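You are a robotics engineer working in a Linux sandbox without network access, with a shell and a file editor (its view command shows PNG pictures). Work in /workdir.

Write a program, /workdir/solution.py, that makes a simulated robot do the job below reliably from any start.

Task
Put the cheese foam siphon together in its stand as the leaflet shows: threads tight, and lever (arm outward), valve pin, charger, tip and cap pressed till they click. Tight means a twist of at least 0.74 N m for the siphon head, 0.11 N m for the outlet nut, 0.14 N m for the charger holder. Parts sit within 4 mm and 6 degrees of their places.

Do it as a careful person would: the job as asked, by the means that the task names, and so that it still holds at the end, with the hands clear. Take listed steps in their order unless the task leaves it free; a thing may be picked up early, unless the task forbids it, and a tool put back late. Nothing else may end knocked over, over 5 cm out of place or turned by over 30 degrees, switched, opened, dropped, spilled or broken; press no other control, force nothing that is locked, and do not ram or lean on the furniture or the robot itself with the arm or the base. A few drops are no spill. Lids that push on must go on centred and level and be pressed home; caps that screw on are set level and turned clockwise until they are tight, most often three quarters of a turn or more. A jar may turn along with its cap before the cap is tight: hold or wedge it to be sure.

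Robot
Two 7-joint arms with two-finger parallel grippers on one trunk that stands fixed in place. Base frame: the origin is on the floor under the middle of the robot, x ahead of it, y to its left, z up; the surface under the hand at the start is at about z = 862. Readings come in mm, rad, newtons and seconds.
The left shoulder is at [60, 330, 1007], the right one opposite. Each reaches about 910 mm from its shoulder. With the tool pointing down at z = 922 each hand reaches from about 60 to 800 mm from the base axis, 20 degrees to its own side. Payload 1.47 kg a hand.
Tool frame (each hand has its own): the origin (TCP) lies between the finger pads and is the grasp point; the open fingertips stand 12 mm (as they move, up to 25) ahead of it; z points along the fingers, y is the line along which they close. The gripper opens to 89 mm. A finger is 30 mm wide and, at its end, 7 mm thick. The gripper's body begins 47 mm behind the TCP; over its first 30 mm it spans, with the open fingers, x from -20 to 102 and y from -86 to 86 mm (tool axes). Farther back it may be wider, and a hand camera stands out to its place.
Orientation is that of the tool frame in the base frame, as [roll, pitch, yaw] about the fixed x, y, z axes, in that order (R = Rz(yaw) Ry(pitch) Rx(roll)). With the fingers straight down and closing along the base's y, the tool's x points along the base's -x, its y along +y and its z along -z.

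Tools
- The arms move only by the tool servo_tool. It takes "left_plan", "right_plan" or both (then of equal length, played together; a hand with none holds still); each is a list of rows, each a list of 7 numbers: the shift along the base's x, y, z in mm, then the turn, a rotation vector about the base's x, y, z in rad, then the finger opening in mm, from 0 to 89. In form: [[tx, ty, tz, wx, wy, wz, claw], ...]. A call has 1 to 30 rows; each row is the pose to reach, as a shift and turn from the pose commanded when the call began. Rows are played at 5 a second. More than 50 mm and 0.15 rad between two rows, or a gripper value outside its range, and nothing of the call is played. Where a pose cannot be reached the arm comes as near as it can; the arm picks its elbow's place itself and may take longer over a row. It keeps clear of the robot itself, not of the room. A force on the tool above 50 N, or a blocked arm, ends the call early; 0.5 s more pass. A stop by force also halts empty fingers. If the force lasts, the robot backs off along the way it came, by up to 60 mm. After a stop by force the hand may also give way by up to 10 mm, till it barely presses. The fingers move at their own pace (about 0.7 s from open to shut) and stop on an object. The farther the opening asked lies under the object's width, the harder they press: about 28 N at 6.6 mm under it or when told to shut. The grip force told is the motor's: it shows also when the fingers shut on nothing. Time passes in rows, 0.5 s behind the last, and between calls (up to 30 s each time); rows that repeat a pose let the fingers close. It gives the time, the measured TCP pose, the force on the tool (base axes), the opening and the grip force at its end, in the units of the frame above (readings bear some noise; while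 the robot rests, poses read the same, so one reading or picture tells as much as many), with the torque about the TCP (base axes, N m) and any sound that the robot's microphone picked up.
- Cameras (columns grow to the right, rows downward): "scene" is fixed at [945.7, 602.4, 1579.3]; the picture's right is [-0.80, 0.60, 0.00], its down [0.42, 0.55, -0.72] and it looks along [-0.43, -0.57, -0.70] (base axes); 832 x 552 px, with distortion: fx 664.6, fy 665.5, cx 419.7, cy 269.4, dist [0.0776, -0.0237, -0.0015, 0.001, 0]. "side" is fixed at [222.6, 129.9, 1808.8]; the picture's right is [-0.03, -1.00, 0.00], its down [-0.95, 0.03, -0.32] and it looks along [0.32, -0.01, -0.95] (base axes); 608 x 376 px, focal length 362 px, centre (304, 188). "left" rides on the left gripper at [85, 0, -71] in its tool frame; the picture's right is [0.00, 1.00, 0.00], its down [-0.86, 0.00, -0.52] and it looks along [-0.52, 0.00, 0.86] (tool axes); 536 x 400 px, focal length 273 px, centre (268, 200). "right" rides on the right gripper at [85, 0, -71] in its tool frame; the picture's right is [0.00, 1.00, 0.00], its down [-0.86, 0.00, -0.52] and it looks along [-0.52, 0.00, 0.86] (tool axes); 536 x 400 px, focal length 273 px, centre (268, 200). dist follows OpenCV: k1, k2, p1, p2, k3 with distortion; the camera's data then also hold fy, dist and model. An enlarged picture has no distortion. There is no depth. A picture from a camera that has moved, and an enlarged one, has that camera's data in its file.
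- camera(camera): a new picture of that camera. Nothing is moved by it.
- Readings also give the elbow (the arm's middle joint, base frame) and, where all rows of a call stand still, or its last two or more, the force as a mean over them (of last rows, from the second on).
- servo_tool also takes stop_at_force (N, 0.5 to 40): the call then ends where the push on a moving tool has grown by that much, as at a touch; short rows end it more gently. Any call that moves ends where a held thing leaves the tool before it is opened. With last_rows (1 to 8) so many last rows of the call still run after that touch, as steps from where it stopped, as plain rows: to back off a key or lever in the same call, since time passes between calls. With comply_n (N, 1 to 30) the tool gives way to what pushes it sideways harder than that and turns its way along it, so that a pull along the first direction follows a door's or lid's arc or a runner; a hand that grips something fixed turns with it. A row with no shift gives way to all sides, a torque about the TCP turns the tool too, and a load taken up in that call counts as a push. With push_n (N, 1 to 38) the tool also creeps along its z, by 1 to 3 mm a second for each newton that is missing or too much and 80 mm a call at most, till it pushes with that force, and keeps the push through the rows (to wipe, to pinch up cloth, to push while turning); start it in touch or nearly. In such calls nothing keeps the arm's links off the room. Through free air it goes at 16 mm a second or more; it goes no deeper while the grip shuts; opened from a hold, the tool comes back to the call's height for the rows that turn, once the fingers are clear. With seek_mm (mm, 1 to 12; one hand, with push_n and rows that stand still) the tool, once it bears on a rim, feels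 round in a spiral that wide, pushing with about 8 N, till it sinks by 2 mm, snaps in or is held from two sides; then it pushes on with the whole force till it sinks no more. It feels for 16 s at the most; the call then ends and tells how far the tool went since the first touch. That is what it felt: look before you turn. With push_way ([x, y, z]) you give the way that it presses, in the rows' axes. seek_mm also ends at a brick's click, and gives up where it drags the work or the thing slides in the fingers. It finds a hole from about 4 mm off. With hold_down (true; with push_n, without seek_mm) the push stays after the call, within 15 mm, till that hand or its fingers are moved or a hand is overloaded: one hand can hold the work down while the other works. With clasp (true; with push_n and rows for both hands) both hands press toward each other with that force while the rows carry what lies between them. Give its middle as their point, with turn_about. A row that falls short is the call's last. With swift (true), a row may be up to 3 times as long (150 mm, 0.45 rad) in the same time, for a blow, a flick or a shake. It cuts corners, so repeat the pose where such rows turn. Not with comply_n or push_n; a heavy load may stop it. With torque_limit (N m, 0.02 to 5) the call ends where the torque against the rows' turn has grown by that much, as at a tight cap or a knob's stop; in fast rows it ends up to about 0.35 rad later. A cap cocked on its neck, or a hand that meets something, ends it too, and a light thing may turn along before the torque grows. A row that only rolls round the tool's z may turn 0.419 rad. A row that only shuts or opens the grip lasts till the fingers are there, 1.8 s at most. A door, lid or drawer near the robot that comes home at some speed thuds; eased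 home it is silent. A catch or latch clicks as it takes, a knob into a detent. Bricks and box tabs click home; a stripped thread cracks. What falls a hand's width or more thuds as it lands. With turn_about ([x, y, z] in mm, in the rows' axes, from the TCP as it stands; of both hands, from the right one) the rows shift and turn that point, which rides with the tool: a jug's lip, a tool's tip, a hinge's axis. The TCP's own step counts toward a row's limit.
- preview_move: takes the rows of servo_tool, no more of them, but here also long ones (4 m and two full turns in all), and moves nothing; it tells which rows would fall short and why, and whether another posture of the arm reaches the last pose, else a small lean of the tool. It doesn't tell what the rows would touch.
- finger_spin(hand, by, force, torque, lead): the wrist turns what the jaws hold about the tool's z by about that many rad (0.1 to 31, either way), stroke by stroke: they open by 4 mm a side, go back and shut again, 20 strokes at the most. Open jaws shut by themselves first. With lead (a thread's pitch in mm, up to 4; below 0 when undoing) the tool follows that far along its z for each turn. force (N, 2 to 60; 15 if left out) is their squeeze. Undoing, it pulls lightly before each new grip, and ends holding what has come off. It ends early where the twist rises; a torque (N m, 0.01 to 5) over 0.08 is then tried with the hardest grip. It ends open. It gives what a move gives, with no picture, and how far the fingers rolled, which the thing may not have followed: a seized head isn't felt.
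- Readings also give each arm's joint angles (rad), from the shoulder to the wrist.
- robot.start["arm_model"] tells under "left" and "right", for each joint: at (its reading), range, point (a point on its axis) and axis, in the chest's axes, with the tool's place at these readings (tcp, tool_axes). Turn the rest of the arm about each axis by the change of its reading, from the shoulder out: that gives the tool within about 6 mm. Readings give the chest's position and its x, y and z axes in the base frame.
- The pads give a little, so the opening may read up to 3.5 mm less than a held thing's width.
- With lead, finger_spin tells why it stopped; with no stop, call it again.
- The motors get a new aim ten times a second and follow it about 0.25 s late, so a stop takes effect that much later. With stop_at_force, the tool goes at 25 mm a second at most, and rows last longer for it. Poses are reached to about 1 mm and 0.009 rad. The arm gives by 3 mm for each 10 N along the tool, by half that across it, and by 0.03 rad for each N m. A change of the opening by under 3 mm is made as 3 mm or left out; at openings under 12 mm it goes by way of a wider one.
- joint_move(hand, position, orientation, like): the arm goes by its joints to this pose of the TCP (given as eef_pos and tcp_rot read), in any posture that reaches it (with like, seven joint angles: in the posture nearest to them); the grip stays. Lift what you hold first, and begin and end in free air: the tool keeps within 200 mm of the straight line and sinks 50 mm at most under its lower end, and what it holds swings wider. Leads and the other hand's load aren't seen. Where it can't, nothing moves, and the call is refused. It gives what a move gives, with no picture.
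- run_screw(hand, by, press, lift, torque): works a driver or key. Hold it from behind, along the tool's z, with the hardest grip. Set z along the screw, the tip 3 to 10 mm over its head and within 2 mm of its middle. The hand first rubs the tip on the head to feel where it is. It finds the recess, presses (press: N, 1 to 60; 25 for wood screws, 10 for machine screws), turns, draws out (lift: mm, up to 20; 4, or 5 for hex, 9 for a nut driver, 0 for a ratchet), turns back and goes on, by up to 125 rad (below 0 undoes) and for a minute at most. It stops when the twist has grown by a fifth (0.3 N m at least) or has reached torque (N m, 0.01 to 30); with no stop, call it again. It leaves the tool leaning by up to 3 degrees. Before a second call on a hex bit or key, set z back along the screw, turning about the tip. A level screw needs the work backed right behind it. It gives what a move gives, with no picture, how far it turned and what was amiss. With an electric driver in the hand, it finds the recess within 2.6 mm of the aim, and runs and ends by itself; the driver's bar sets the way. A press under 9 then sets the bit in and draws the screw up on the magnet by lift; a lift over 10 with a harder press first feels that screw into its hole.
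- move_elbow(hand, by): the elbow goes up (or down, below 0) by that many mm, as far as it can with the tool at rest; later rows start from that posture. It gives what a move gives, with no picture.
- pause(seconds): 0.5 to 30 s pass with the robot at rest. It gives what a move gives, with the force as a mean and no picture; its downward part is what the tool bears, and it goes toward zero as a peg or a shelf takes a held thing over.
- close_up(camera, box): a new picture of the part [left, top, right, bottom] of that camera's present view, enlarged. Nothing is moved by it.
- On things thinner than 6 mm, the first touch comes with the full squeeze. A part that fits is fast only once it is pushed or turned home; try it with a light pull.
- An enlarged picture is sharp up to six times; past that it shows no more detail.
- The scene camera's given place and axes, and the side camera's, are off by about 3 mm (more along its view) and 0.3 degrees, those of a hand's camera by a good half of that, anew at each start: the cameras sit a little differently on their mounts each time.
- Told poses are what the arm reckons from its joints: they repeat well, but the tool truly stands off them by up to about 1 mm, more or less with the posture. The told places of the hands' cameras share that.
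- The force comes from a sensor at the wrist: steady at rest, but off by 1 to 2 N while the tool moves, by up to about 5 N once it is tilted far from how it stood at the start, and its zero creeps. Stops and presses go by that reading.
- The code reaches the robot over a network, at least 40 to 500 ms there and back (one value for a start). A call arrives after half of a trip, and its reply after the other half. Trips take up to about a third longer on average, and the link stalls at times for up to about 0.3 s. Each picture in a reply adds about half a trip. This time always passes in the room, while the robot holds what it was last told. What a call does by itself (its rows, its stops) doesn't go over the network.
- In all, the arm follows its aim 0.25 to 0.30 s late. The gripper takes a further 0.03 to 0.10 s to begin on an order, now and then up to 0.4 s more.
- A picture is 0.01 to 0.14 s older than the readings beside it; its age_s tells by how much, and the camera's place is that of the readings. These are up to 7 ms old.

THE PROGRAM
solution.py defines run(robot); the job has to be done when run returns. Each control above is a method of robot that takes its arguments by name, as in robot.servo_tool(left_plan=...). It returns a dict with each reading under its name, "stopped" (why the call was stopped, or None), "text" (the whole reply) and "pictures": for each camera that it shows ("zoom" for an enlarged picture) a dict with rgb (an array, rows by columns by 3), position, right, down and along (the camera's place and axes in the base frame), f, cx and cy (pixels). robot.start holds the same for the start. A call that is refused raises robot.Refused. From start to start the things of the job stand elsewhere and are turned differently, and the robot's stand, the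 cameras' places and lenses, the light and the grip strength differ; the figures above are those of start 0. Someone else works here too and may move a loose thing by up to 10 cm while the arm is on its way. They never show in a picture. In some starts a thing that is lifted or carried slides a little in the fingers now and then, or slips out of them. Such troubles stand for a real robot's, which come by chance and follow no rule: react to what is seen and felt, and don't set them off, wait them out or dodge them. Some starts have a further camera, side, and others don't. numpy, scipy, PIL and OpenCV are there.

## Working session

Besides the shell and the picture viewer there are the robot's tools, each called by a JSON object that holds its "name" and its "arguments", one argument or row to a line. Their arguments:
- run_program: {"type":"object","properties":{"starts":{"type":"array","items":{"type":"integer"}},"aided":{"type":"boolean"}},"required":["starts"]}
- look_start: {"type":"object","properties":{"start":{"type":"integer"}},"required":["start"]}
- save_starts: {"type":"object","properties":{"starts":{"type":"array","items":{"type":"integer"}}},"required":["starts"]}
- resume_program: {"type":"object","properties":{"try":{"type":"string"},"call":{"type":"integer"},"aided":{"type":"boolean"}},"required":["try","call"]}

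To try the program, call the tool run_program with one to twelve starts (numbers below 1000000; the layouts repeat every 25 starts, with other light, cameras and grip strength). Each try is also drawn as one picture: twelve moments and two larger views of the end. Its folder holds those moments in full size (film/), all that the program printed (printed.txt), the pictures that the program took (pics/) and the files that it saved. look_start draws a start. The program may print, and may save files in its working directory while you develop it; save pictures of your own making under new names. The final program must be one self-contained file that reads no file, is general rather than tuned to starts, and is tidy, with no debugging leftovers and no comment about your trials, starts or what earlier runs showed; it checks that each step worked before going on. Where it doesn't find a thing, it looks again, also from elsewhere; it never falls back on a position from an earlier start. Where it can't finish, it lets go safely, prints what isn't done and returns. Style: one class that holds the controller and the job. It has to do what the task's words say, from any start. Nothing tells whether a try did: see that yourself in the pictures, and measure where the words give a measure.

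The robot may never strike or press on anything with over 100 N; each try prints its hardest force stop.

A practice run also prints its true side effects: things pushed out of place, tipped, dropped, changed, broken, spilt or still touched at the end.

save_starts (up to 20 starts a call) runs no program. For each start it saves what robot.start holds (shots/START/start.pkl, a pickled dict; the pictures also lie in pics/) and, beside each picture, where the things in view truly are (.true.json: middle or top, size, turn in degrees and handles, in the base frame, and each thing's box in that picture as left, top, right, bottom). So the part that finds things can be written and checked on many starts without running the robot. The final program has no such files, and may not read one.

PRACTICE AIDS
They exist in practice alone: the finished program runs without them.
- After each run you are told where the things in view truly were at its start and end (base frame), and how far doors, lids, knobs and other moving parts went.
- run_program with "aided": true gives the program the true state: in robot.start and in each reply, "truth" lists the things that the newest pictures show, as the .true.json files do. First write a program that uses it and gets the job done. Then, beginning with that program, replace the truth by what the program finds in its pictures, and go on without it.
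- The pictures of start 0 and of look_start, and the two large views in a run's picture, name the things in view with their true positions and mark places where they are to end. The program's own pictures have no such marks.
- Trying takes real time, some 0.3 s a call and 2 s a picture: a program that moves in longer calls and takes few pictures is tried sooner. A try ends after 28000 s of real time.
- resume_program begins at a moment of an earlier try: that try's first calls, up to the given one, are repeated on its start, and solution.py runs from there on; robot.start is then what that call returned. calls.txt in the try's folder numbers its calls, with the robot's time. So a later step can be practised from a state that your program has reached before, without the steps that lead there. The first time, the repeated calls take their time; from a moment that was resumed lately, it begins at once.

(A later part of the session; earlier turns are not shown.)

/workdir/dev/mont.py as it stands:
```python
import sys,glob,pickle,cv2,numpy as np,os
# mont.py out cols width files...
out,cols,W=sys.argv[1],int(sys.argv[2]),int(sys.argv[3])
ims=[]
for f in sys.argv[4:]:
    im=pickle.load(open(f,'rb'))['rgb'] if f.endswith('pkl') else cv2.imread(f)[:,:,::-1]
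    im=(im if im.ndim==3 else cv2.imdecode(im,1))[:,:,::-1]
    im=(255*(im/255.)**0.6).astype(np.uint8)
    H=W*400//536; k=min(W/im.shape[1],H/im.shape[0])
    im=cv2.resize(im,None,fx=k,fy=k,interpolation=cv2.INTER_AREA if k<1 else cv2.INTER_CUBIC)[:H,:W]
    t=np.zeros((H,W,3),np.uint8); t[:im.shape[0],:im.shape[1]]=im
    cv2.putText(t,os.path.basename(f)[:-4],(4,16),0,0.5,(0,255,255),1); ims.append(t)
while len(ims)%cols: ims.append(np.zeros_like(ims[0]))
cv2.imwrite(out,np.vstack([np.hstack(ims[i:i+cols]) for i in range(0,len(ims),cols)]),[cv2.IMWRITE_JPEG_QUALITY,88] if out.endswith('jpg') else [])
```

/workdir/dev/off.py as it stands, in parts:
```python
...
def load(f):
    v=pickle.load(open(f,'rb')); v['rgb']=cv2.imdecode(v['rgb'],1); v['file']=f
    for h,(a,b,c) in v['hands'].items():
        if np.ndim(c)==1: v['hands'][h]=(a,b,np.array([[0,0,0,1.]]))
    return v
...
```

{"name": "run_program", "arguments": {
  "starts": [200,201,202,203,204,205,206,207]
}}

```text
start 200: the program ran to its end; ended at 1011 s after 544 calls; force stops 0; side effects: none; picture: runs/029_start200/film.png
truly, at the start (base frame, mm): siphon stand middle [494.0, 105.0, 881.0], turned 10.0 degrees; siphon bottle middle [791.0, 278.0, 934.0], turned -74.0 degrees; neck sieve middle [822.0, 172.0, 871.0], turned -28.0 degrees; head gasket middle [695.0, 217.0, 867.0], turned 59.0 degrees; siphon head middle [656.0, 135.0, 884.0], turned 135.0 degrees; siphon lever middle [633.0, -83.0, 868.0], turned 147.0 degrees; brass valve pin middle [491.0, -64.0, 866.0], turned 75.0 degrees; outlet nut middle [614.0, -33.0, 873.0], turned 93.0 degrees; gas charger middle [306.0, -104.0, 871.0], turned 146.0 degrees; charger holder middle [338.0, -17.0, 875.0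], turned 37.0 degrees; foam tip middle [406.0, -157.0, 871.0], turned 119.0 degrees; tip cap middle [388.0, -70.0, 871.0], turned 2.0 degrees; small drying block middle [511.0, -158.0, 878.0], turned -135.0 degrees
truly, at the end (base frame, mm): siphon stand middle [495.0, 105.0, 881.0], turned 10.0 degrees; siphon bottle middle [495.0, 105.0, 942.0], turned -134.0 degrees; neck sieve middle [494.0, 104.0, 1010.0], turned -59.0 degrees; head gasket middle [495.0, 104.0, 1018.0], turned 45.0 degrees; siphon head middle [495.0, 105.0, 1025.0], turned -65.0 degrees; siphon lever middle [464.0, 93.0, 1031.0], turned -63.0 degrees; brass valve pin middle [488.0, 120.0, 1050.0], turned 57.0 degrees; outlet nut middle [488.0, 120.0, 1057.0], turned -142.0 degrees; gas charger middle [501.0, 91.0, 1067.0], turned -83.0 degrees; charger holder middle [501.0, 91.0, 1074.0], turned -56.0 degrees; foam tip middle [406.0, -157.0, 871.0], turned 119.0 degrees; tip cap middle [388.0, -70.0, 871.0], turned 2.0 degrees
The head is tight at 0.98 N m.
The lever is pressed home, with a click.
The pin is pressed home, with a click.
The nut is tight at 0.18 N m.
The charger is pressed home, with a click.
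The holder is tight at 0.23 N m.
Not fitted: tip, cap

start 201: the program ran to its end; ended at 1386 s after 628 calls; force stops 0; side effects: none; picture: runs/029_start201/film.png
truly, at the start (base frame, mm): siphon stand middle [523.0, -28.0, 881.0], turned -135.0 degrees; siphon bottle middle [590.0, -129.0, 934.0], turned 140.0 degrees; neck sieve middle [671.0, 19.0, 871.0], turned -21.0 degrees; head gasket middle [570.0, 215.0, 867.0], turned 143.0 degrees; siphon head middle [754.0, 66.0, 884.0], turned 24.0 degrees; siphon lever middle [253.0, -174.0, 868.0], turned 90.0 degrees; brass valve pin middle [310.0, -59.0, 866.0], turned 68.0 degrees; outlet nut middle [449.0, 38.0, 873.0], turned 1.0 degrees; gas charger middle [638.0, -57.0, 871.0], turned 71.0 degrees; charger holder middle [308.0, -282.0, 875.0], turned 134.0 degrees; foam tip middle [329.0, -119.0, 871.0], turned -144.0 degrees; tip cap middle [385.0, 50.0, 871.0], turned 79.0 degrees; small drying block middle [441.0, -228.0, 878.0], turned -135.0 degrees; leaflet middle [704.0, -309.0, 983.0], turned -141.0 degrees
truly, at the end (base frame, mm): siphon stand middle [489.0, -44.0, 881.0], turned -134.0 degrees; siphon bottle middle [490.0, -44.0, 942.0], turned 119.0 degrees; neck sieve middle [489.0, -43.0, 1010.0], turned -36.0 degrees; head gasket middle [490.0, -43.0, 1018.0], turned 76.0 degrees; siphon head middle [490.0, -44.0, 1025.0], turned 144.0 degrees; siphon lever middle [512.0, -18.0, 1031.0], turned 147.0 degrees; brass valve pin middle [504.0, -54.0, 1050.0], turned -98.0 degrees; outlet nut middle [504.0, -54.0, 1057.0], turned 179.0 degrees; gas charger middle [478.0, -35.0, 1067.0], turned -174.0 degrees; charger holder middle [478.0, -35.0, 1074.0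], turned -120.0 degrees; foam tip middle [504.0, -54.0, 1088.0], turned -63.0 degrees; tip cap middle [504.0, -54.0, 1104.0], turned -29.0 degrees; small drying block middle [441.0, -228.0, 878.0], turned -135.0 degrees; leaflet middle [704.0, -309.0, 983.0], turned -141.0 degrees
The head is tight at 0.88 N m.
The lever is pressed home, with a click.
The pin is pressed home, with a click.
The nut is tight at 0.19 N m.
The charger is pressed home, with a click.
The holder is tight at 0.25 N m.
The tip is pressed home, with a click.
The cap is pressed home, with a click.
The siphon is put together.

start 202: the program ran to its end; ended at 1034 s after 510 calls; force stops 0; side effects: none; picture: runs/029_start202/film.png
truly, at the start (base frame, mm): siphon stand middle [563.0, -36.0, 881.0], turned -139.0 degrees; siphon bottle middle [813.0, 0.0, 934.0], turned 5.0 degrees; neck sieve middle [658.0, 164.0, 871.0], turned 106.0 degrees; head gasket middle [474.0, 44.0, 867.0], turned -44.0 degrees; siphon head middle [691.0, 42.0, 884.0], turned -104.0 degrees; siphon lever middle [405.0, -116.0, 868.0], turned 109.0 degrees; brass valve pin middle [531.0, 73.0, 866.0], turned 1.0 degrees; outlet nut middle [737.0, -51.0, 873.0], turned 78.0 degrees; gas charger middle [546.0, -257.0, 871.0], turned -74.0 degrees; charger holder middle [676.0, -107.0, 875.0], turned -160.0 degrees; foam tip middle [438.0, -4.0, 871.0], turned 102.0 degrees; tip cap middle [355.0, -43.0, 871.0], turned -77.0 degrees; small drying block middle [489.0, -241.0, 878.0], turned -129.0 degrees
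truly, at the end (base frame, mm): siphon stand middle [512.0, -79.0, 881.0], turned -136.0 degrees; siphon bottle middle [512.0, -79.0, 942.0], turned 61.0 degrees; neck sieve middle [513.0, -78.0, 1010.0], turned 85.0 degrees; head gasket middle [513.0, -79.0, 1018.0], turned -51.0 degrees; siphon head middle [512.0, -79.0, 1025.0], turned 64.0 degrees; siphon lever middle [-90.0, -198.0, 52.0], turned 83.0 degrees; brass valve pin middle [531.0, 73.0, 866.0], turned 1.0 degrees; outlet nut middle [737.0, -51.0, 873.0], turned 78.0 degrees; gas charger middle [546.0, -257.0, 871.0], turned -74.0 degrees; charger holder middle [676.0, -107.0, 875.0], turned -160.0 degrees; foam tip middle [438.0, -4.0, 871.0], turned 102.0 degrees; tip cap middle [355.0, -43.0, 871.0], turned -77.0 degrees; small drying block middle [489.0, -241.0, 878.0], turned -129.0 degrees
The head is tight at 0.95 N m.
Not fitted: lever, pin, nut, charger, holder, tip, cap

start 203: the program ran to its end; ended at 1062 s after 619 calls; force stops 0; side effects: none; picture: runs/029_start203/film.png
truly, at the start (base frame, mm): siphon stand middle [503.0, 63.0, 881.0], turned 111.0 degrees; siphon bottle middle [565.0, -77.0, 934.0], turned 71.0 degrees; neck sieve middle [578.0, 165.0, 871.0], turned -133.0 degrees; head gasket middle [374.0, -37.0, 867.0], turned 50.0 degrees; siphon head middle [700.0, 145.0, 884.0], turned 45.0 degrees; siphon lever middle [247.0, -206.0, 868.0], turned 152.0 degrees; brass valve pin middle [644.0, -13.0, 866.0], turned -33.0 degrees; outlet nut middle [311.0, -69.0, 873.0], turned 178.0 degrees; gas charger middle [298.0, -184.0, 871.0], turned -56.0 degrees; charger holder middle [478.0, -269.0, 875.0], turned -14.0 degrees; foam tip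 middle [515.0, -165.0, 871.0], turned 167.0 degrees; tip cap middle [341.0, -146.0, 871.0], turned -33.0 degrees; small drying block middle [379.0, -220.0, 878.0], turned -139.0 degrees; leaflet middle [683.0, -328.0, 983.0], turned -133.0 degrees
truly, at the end (base frame, mm): siphon stand middle [503.0, 64.0, 881.0], turned 111.0 degrees; siphon bottle middle [502.0, 64.0, 942.0], turned 128.0 degrees; neck sieve middle [501.0, 65.0, 1010.0], turned -119.0 degrees; head gasket middle [502.0, 65.0, 1018.0], turned 88.0 degrees; siphon head middle [502.0, 64.0, 1025.0], turned -128.0 degrees; siphon lever middle [477.0, 87.0, 1031.0], turned -129.0 degrees; brass valve pin middle [512.0, 78.0, 1050.0], turned -60.0 degrees; outlet nut middle [512.0, 78.0, 1057.0], turned -145.0 degrees; gas charger middle [493.0, 52.0, 1067.0], turned -120.0 degrees; charger holder middle [493.0, 52.0, 1074.0], turned -108.0 degrees; foam tip middle [512.0, 78.0, 1088.0], turned 52.0 degrees; tip cap middle [512.0, 78.0, 1104.0], turned 138.0 degrees; small drying block middle [379.0, -220.0, 878.0], turned -139.0 degrees; leaflet middle [683.0, -328.0, 983.0], turned -133.0 degrees
The head is tight at 1.03 N m.
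The lever is pressed home, with a click.
The pin is pressed home, with a click.
The nut is tight at 0.41 N m.
The charger is pressed home, with a click.
The holder is tight at 0.21 N m.
The tip is pressed home, with a click.
The cap is pressed home, with a click.
The siphon is put together.

start 204: the program ran to its end; ended at 1133 s after 641 calls; force stops 0; side effects: none; picture: runs/029_start204/film.png
truly, at the start (base frame, mm): siphon stand middle [390.0, -50.0, 881.0], turned -90.0 degrees; siphon bottle middle [277.0, 100.0, 934.0], turned 89.0 degrees; neck sieve middle [425.0, 180.0, 871.0], turned 136.0 degrees; head gasket middle [367.0, 109.0, 867.0], turned 169.0 degrees; siphon head middle [257.0, 7.0, 884.0], turned 109.0 degrees; siphon lever middle [520.0, 52.0, 868.0], turned -67.0 degrees; brass valve pin middle [310.0, -23.0, 866.0], turned 170.0 degrees; outlet nut middle [256.0, -269.0, 873.0], turned 179.0 degrees; gas charger middle [513.0, -82.0, 871.0], turned -152.0 degrees; charger holder middle [296.0, -110.0, 875.0], turned 92.0 degrees; foam tip middle [543.0, -188.0, 871.0], turned -111.0 degrees; tip cap middle [373.0, -188.0, 871.0], turned 40.0 degrees; small drying block middle [473.0, -250.0, 878.0], turned -90.0 degrees; leaflet middle [707.0, -65.0, 983.0], turned -91.0 degrees
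truly, at the end (base frame, mm): siphon stand middle [390.0, -50.0, 881.0], turned -90.0 degrees; siphon bottle middle [390.0, -50.0, 942.0], turned 76.0 degrees; neck sieve middle [390.0, -50.0, 1010.0], turned 105.0 degrees; head gasket middle [390.0, -49.0, 1018.0], turned 109.0 degrees; siphon head middle [390.0, -50.0, 1025.0], turned -91.0 degrees; siphon lever middle [356.0, -46.0, 1031.0], turned -90.0 degrees; brass valve pin middle [390.0, -33.0, 1050.0], turned 76.0 degrees; outlet nut middle [390.0, -33.0, 1057.0], turned 176.0 degrees; gas charger middle [389.0, -65.0, 1067.0], turned -93.0 degrees; charger holder middle [389.0, -65.0, 1074.0], turned -86.0 degrees; foam tip middle [390.0, -33.0, 1088.0], turned 74.0 degrees; tip cap middle [390.0, -33.0, 1104.0], turned 99.0 degrees; small drying block middle [473.0, -250.0, 878.0], turned -90.0 degrees
The head is tight at 0.97 N m.
The lever is pressed home, with a click.
The pin is pressed home, with a click.
The nut is tight at 0.19 N m.
The charger is pressed home, with a click.
The holder is tight at 0.23 N m.
The tip is pressed home, with a click.
The cap is pressed home, with a click.
The siphon is put together.

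start 205: the program ran to its end; ended at 1328 s after 807 calls; force stops 0; side effects: none; picture: runs/029_start205/film.png
truly, at the start (base frame, mm): siphon stand middle [513.0, 6.0, 881.0], turned -142.0 degrees; siphon bottle middle [616.0, -84.0, 934.0], turned 100.0 degrees; neck sieve middle [394.0, 79.0, 871.0], turned -178.0 degrees; head gasket middle [734.0, 32.0, 867.0], turned 93.0 degrees; siphon head middle [792.0, 165.0, 884.0], turned -62.0 degrees; siphon lever middle [508.0, -236.0, 868.0], turned -56.0 degrees; brass valve pin middle [647.0, 32.0, 866.0], turned -172.0 degrees; outlet nut middle [685.0, 249.0, 873.0], turned 4.0 degrees; gas charger middle [318.0, -43.0, 871.0], turned 21.0 degrees; charger holder middle [394.0, -117.0, 875.0], turned -171.0 degrees; foam tip middle [558.0, 158.0, 871.0], turned 21.0 degrees; tip cap middle [614.0, 170.0, 871.0], turned -71.0 degrees; small drying block middle [453.0, -228.0, 878.0], turned -130.0 degrees
truly, at the end (base frame, mm): siphon stand middle [477.0, -27.0, 881.0], turned -141.0 degrees; siphon bottle middle [476.0, -28.0, 942.0], turned 59.0 degrees; neck sieve middle [476.0, -28.0, 1010.0], turned 126.0 degrees; head gasket middle [476.0, -28.0, 1018.0], turned 142.0 degrees; siphon head middle [476.0, -28.0, 1025.0], turned 34.0 degrees; siphon lever middle [493.0, -57.0, 1031.0], turned 37.0 degrees; brass valve pin middle [462.0, -37.0, 1050.0], turned 111.0 degrees; outlet nut middle [462.0, -37.0, 1057.0], turned -43.0 degrees; gas charger middle [488.0, -19.0, 1067.0], turned 41.0 degrees; charger holder middle [488.0, -19.0, 1074.0], turned -154.0 degrees; foam tip middle [462.0, -37.0, 1088.0], turned -118.0 degrees; tip cap middle [462.0, -37.0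, 1104.0], turned -166.0 degrees; small drying block middle [453.0, -228.0, 878.0], turned -130.0 degrees
The head is tight at 0.98 N m.
The head is tight at 0.94 N m.
The lever is pressed home, with a click.
The pin is pressed home, with a click.
The nut is tight at 0.36 N m.
The charger is pressed home, with a click.
The holder is tight at 0.23 N m.
The tip is pressed home, with a click.
The cap is pressed home, with a click.
The siphon is put together.

start 206: the program ran to its end; ended at 1092 s after 602 calls; force stops 0; side effects: none; picture: runs/029_start206/film.png
truly, at the start (base frame, mm): siphon stand middle [445.0, 1.0, 881.0], turned -31.0 degrees; siphon bottle middle [732.0, -44.0, 934.0], turned -9.0 degrees; neck sieve middle [669.0, -139.0, 871.0], turned -133.0 degrees; head gasket middle [525.0, -85.0, 867.0], turned 46.0 degrees; siphon head middle [667.0, 37.0, 884.0], turned -17.0 degrees; siphon lever middle [624.0, -107.0, 868.0], turned -151.0 degrees; brass valve pin middle [557.0, -52.0, 866.0], turned 143.0 degrees; outlet nut middle [625.0, -223.0, 873.0], turned -78.0 degrees; gas charger middle [642.0, -342.0, 859.0], turned -42.0 degrees; charger holder middle [430.0, -204.0, 875.0], turned 112.0 degrees; foam tip middle [350.0, -203.0, 871.0], turned 137.0 degrees; tip cap middle [605.0, -25.0, 871.0], turned -54.0 degrees; small drying block middle [476.0, -264.0, 878.0], turned -135.0 degrees
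truly, at the end (base frame, mm): siphon stand middle [445.0, 1.0, 881.0], turned -31.0 degrees; siphon bottle middle [447.0, 2.0, 942.0], turned 13.0 degrees; neck sieve middle [447.0, 2.0, 1010.0], turned -130.0 degrees; head gasket middle [447.0, 1.0, 1018.0], turned 32.0 degrees; siphon head middle [447.0, 2.0, 1025.0], turned 149.0 degrees; siphon lever middle [466.0, 29.0, 1031.0], turned 149.0 degrees; brass valve pin middle [461.0, -7.0, 1050.0], turned -60.0 degrees; outlet nut middle [461.0, -7.0, 1057.0], turned -161.0 degrees; gas charger middle [434.0, 10.0, 1067.0], turned 92.0 degrees; charger holder middle [434.0, 10.0, 1074.0], turned -40.0 degrees; foam tip middle [461.0, -6.0, 1088.0], turned -49.0 degrees; tip cap middle [461.0, -6.0, 1104.0], turned -113.0 degrees; small drying block middle [476.0, -264.0, 878.0], turned -135.0 degrees
The head is tight at 0.95 N m.
The lever is pressed home, with a click.
The pin is pressed home, with a click.
The nut is tight at 0.20 N m.
The charger is pressed home, with a click.
The holder is tight at 0.23 N m.
The tip is pressed home, with a click.
The cap is pressed home, with a click.
The siphon is put together.

start 207: the program ran to its end; ended at 1176 s after 700 calls; force stops 0; side effects: none; picture: runs/029_start207/film.png
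truly, at the start (base frame, mm): siphon stand middle [344.0, -46.0, 881.0], turned 137.0 degrees; siphon bottle middle [697.0, 201.0, 934.0], turned -129.0 degrees; neck sieve middle [698.0, 48.0, 871.0], turned -137.0 degrees; head gasket middle [787.0, 121.0, 867.0], turned -149.0 degrees; siphon head middle [632.0, 253.0, 884.0], turned 126.0 degrees; siphon lever middle [436.0, -55.0, 868.0], turned 120.0 degrees; brass valve pin middle [525.0, -20.0, 866.0], turned -101.0 degrees; outlet nut middle [619.0, -149.0, 873.0], turned 108.0 degrees; gas charger middle [614.0, 65.0, 871.0], turned -111.0 degrees; charger holder middle [685.0, -83.0, 875.0], turned 25.0 degrees; foam tip middle [517.0, 128.0, 871.0], turned -15.0 degrees; tip cap middle [586.0, 209.0, 871.0], turned -133.0 degrees; small drying block middle [511.0, -158.0, 878.0], turned -135.0 degrees; leaflet middle [737.0, -256.0, 983.0], turned -131.0 degrees
truly, at the end (base frame, mm): siphon stand middle [344.0, -46.0, 881.0], turned 137.0 degrees; siphon bottle middle [344.0, -46.0, 942.0], turned -122.0 degrees; neck sieve middle [343.0, -46.0, 1010.0], turned 156.0 degrees; head gasket middle [344.0, -46.0, 1018.0], turned 107.0 degrees; siphon head middle [344.0, -46.0, 1025.0], turned -131.0 degrees; siphon lever middle [321.0, -22.0, 1031.0], turned -131.0 degrees; brass valve pin middle [356.0, -34.0, 1050.0], turned -34.0 degrees; outlet nut middle [356.0, -34.0, 1057.0], turned -139.0 degrees; gas charger middle [335.0, -58.0, 1067.0], turned 49.0 degrees; charger holder middle [335.0, -58.0, 1074.0], turned -61.0 degrees; foam tip middle [356.0, -34.0, 1088.0], turned 45.0 degrees; tip cap middle [356.0, -34.0, 1104.0], turned -170.0 degrees
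The head is tight at 1.02 N m.
The lever is pressed home, with a click.
The pin is pressed home, with a click.
The nut is tight at 0.20 N m.
The charger is pressed home, with a click.
The holder is tight at 0.23 N m.
The tip is pressed home, with a click.
The cap has slipped from the fingers.
The cap is pressed home, with a click.
The siphon is put together.
```

```bash
cd /workdir; cat > dev/seq.py <<'EOF'
import glob,json,numpy as np,os,sys
r,a,b=sys.argv[1],int(sys.argv[2]),int(sys.argv[3])
fs=iter(sorted(glob.glob('/workdir/runs/%s/pics/*_zoom.json'%r),key=lambda f:int(os.path.basename(f).split('_')[0]))); out=[]; last=None
for l in open('/workdir/runs/%s/calls.txt'%r):
    c=l.split(); n=int(c[0]); f=next(fs,None) if c[3]=='close_up' else None
    if not a<=n<=b: continue
    if f:
        j=json.load(open(f)); p=np.array(j['position'])
        d=np.array(j['along'])+np.array(j['right'])*(268-j['cx'])/j['f']+np.array(j['down'])*(200-j['cy'])/j['f']; q=p+d*(870-p[2])/d[2]
        if last is None or abs(p-last).max()>1: out.append('\n#%d %ds cam(%d,%d,%d)'%(n,float(c[1]),*p))
        last=p; out.append('.' if j['f']<560 else ' p%s>(%d,%d) '%(os.path.basename(f).split('_')[0],*q[:2]))
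    else: out.append({'servo_tool':'S','joint_move':'J'}.get(c[3],c[3])+('!' if len(c)>4 else ''))
print(''.join(out))
EOF
python3 dev/seq.py 029_start200 470 544; python3 dev/seq.py 029_start202 225 345
```

```text
SSJJS
#475 890s cam(546,15,1252) p531>(422,235) SJ
#478 894s cam(389,47,1236) p534>(726,167) JJ
#481 899s cam(527,209,1236) p538>(463,-141) SSSSSJSJSSSJS
#495 930s cam(527,173,1214) p552>(473,-26) SSSSSSSSSSSSSSSSSSSSSSSSSSSSSSSSSSJSJ
#533 998s cam(443,-16,1198) p592>(604,261) JJ
#536 1002s cam(389,131,1199) p595>(688,21) J

#225 418s cam(598,-63,1149) p261>(412,-105) JJSJ
#230 427s cam(576,25,1152) p267>(438,-211) J
#232 430s cam(421,-1,1151) p269>(629,-178) JSJ
#236 441s cam(306,-163,1012) p273>(403,-119) SSSSSJJS
#245 464s cam(513,-195,947) p283>(500,-271) J
#247 469s cam(409,-93,1176) p285>(703,-95) J
#249 472s cam(436,-16,1176) p288>(665,-207) SSSSSSSSSSSSSSSSSSSSS
#271 503s cam(513,-200,948) p311>(503,-278) J
#273 505s cam(405,-96,1177) p313>(700,-95) J
#275 508s cam(432,-18,1176) p315>(660,-210) SSSSSSSSSSSSSSSSSSSSS
#297 539s cam(512,-201,948) p338>(501,-278) J
#299 541s cam(403,-100,1177) p340>(703,-99) J
#301 544s cam(432,-21,1177) p342>(660,-214) SSSSSSSJJ
#311 561s cam(514,12,1158) p353>(562,-259) J
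#313 563s cam(413,-106,1157) p355>(693,-106) J
#315 568s cam(691,80,1242)....SJ
#321 572s cam(468,-160,1241)....
#325 577s cam(691,80,1242) p367>(508,78)  p368>(454,95) 
#327 578s cam(468,-161,1242) p369>(473,-364) 
#328 579s cam(691,80,1242) p370>(685,314)  p371>(418,63)  p372>(492,77) 
#331 590s cam(468,-161,1242) p373>(608,-373) 
#332 591s cam(691,80,1242) p375>(901,-41)  p376>(871,-58)  p377>(846,-72)  p378>(891,-47)  p379>(826,-83)  p380>(723,-49)  p382>(778,235)  p383>(762,251)  p384>(751,261)  p385>(749,263)  p386>(744,270) JJ
#345 630s cam(768,229,1123) p389>(769,234) 
```

View /workdir/runs/029_start200/film.png

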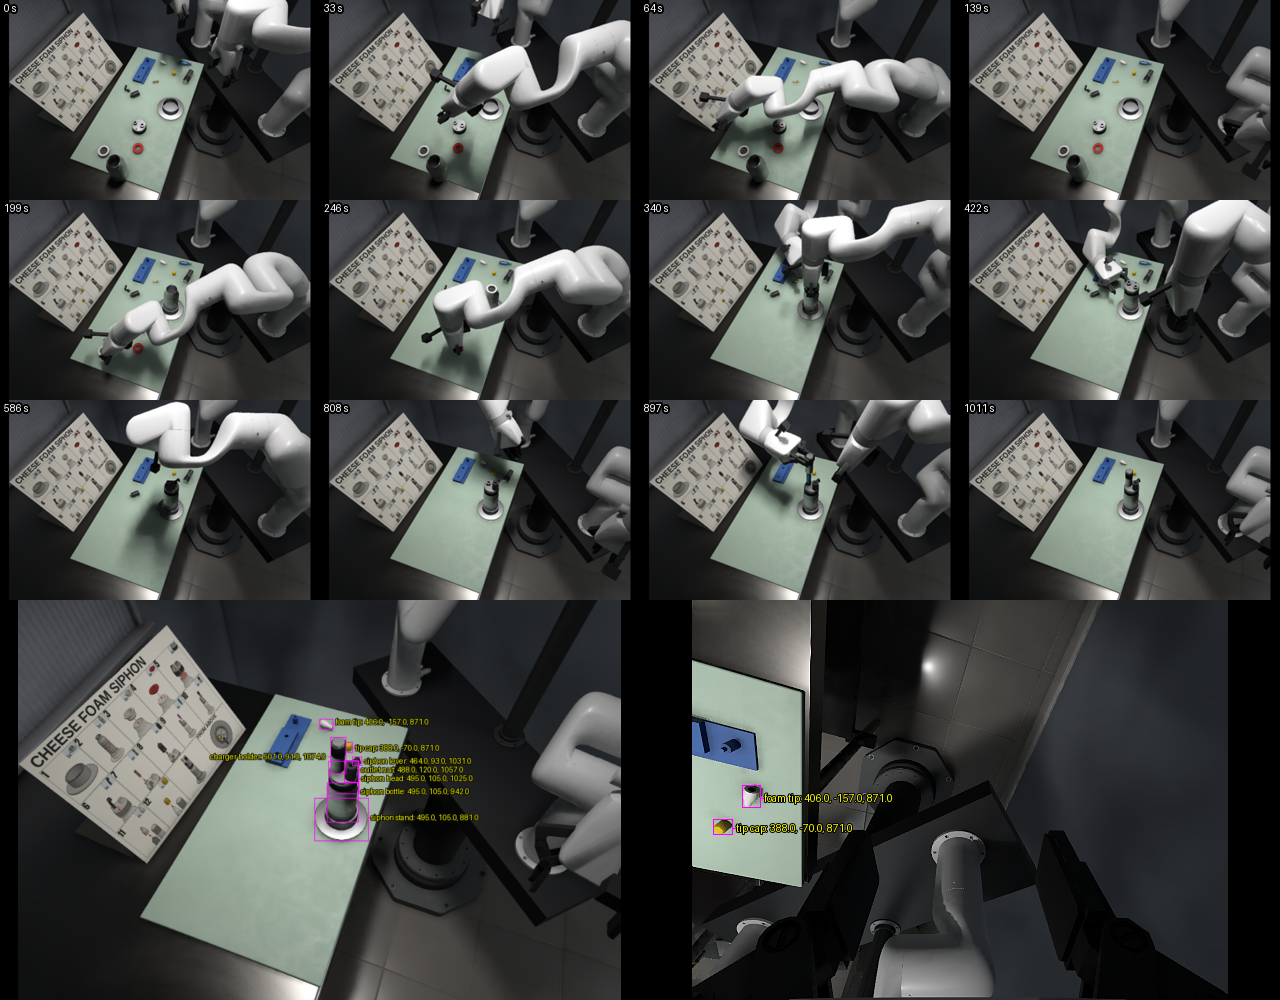

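```bash
cd /workdir; python3 dev/seq.py 029_start200 0 75; tail -3 runs/029_start200/calls.txt; P=runs/029_start202/pics; python3 dev/mont.py tmp/m202.jpg 4 400 $P/273_zoom.png $P/283_zoom.png $P/285_zoom.png $P/288_zoom.png $P/311_zoom.png $P/313_zoom.png $P/315_zoom.png $P/338_zoom.png $P/340_zoom.png $P/342_zoom.png $P/353_zoom.png $P/355_zoom.png
```

```text
JJJ
#4 11s cam(534,92,1228).....J
#10 16s cam(697,157,1242)....J
#15 20s cam(476,-73,1242).... p022>(501,112)  p024>(517,-157) 
#21 24s cam(697,156,1242) p025>(652,138)  p026>(809,298)  p027>(658,130)  p029>(824,169)  p030>(698,212) 
#26 32s cam(475,-74,1242) p031>(343,-12)  p032>(309,-99)  p034>(392,-66) 
#29 34s cam(697,156,1242) p035>(498,-62) 
#30 38s cam(475,-74,1242) p036>(621,-31)  p037>(410,-153) 
#32 40s cam(697,156,1242) p039>(539,129)  p040>(487,54)  p041>(459,133)  p042>(508,54) 
#36 42s cam(475,-74,1242) p043>(545,130) 
#37 47s cam(697,157,1242) p044>(636,-84)  p046>(820,-15) 
#39 49s cam(475,-74,1242) p047>(729,-129)  p048>(616,-237) 
#41 50s cam(697,156,1242) p049>(848,0)  p050>(896,27)  p051>(794,-31)  p052>(457,134)  p054>(537,130)  p055>(489,53)  p056>(481,121) 
#48 58s cam(475,-74,1242) p057>(410,-153)  p058>(458,137) JJ
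#52 63s cam(870,31,1082) p062>(911,7) J
#54 67s cam(616,39,1049) p064>(492,111) J
#56 71s cam(496,239,1048) p067>(496,96) J
#58 74s cam(423,150,1077) p069>(503,103) JJ
#61 82s cam(497,236,1051) p073>(498,93) JJ
#64 89s cam(566,-13,1049) p077>(494,111) J
#66 93s cam(366,106,1048) p079>(508,106) J
#68 100s cam(493,-30,1049) p082>(492,112) J
#70 106s cam(564,-14,1050) p085>(492,108) JSJ
#74 143s cam(712,412,940).S
535 1002.5 s joint_move
536 1002.7 s close_up
537 1010.8 s joint_move
```

View /workdir/tmp/m202.jpg

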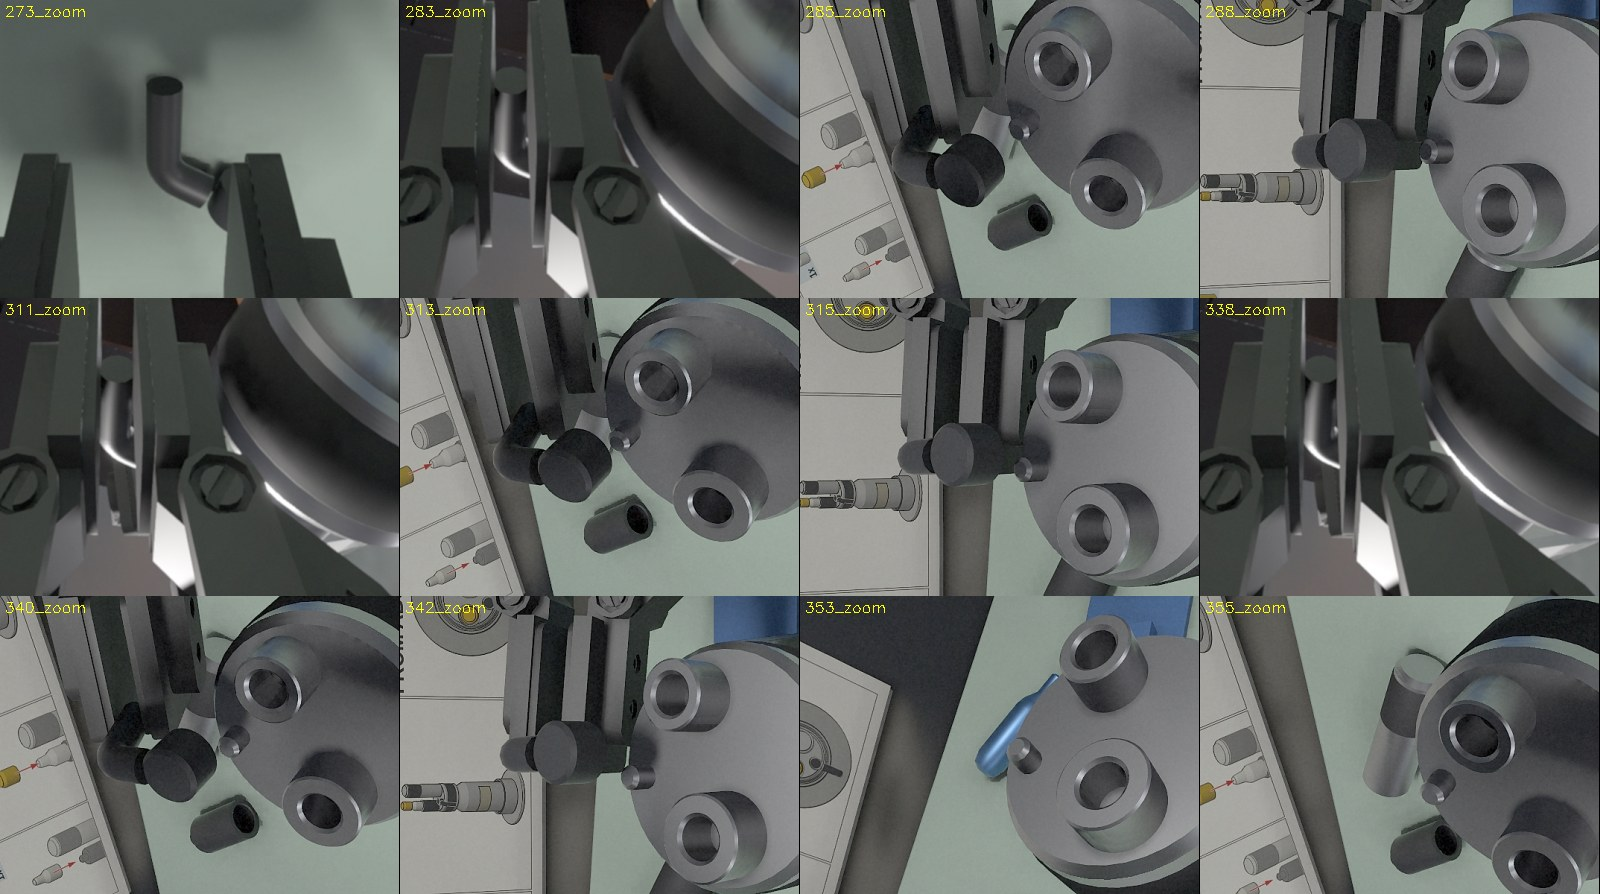

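```bash
cd /workdir; ls; wc -l src/*; cat dev/mk
```

```text
__pycache__
dev
pics
runs
shots
solution.py
src
start0
tmp
   285 src/0_head.py
    66 src/1_init.py
   307 src/2_plan.py
   125 src/3_see.py
   171 src/4_fit.py
   298 src/5_find.py
   248 src/6_take.py
   218 src/7_set.py
   180 src/8_fasten.py
   117 src/9_run.py
  2015 total
#!/bin/bash
# mk [experiment [run call]]: build solution.py (with dev hooks if an experiment is named; with the saved state of run at call)
cd /workdir; cat src/*.py > dev/sol.py
if [ -n "$1" ]; then cat dev/sol.py dev/hook.py dev/$1.py > solution.py; else cp dev/sol.py solution.py; fi
if [ -n "$2" ]; then python3 -c "
import pickle,base64,zlib
print('SNAP=%r'%base64.b64encode(zlib.compress(pickle.load(open('runs/$2/snaps.pkl','rb'))[$3])))" >> solution.py; fi
cat dev/sol.py dev/hook.py > dev/soldev.py
python3 -m py_compile solution.py && date
```

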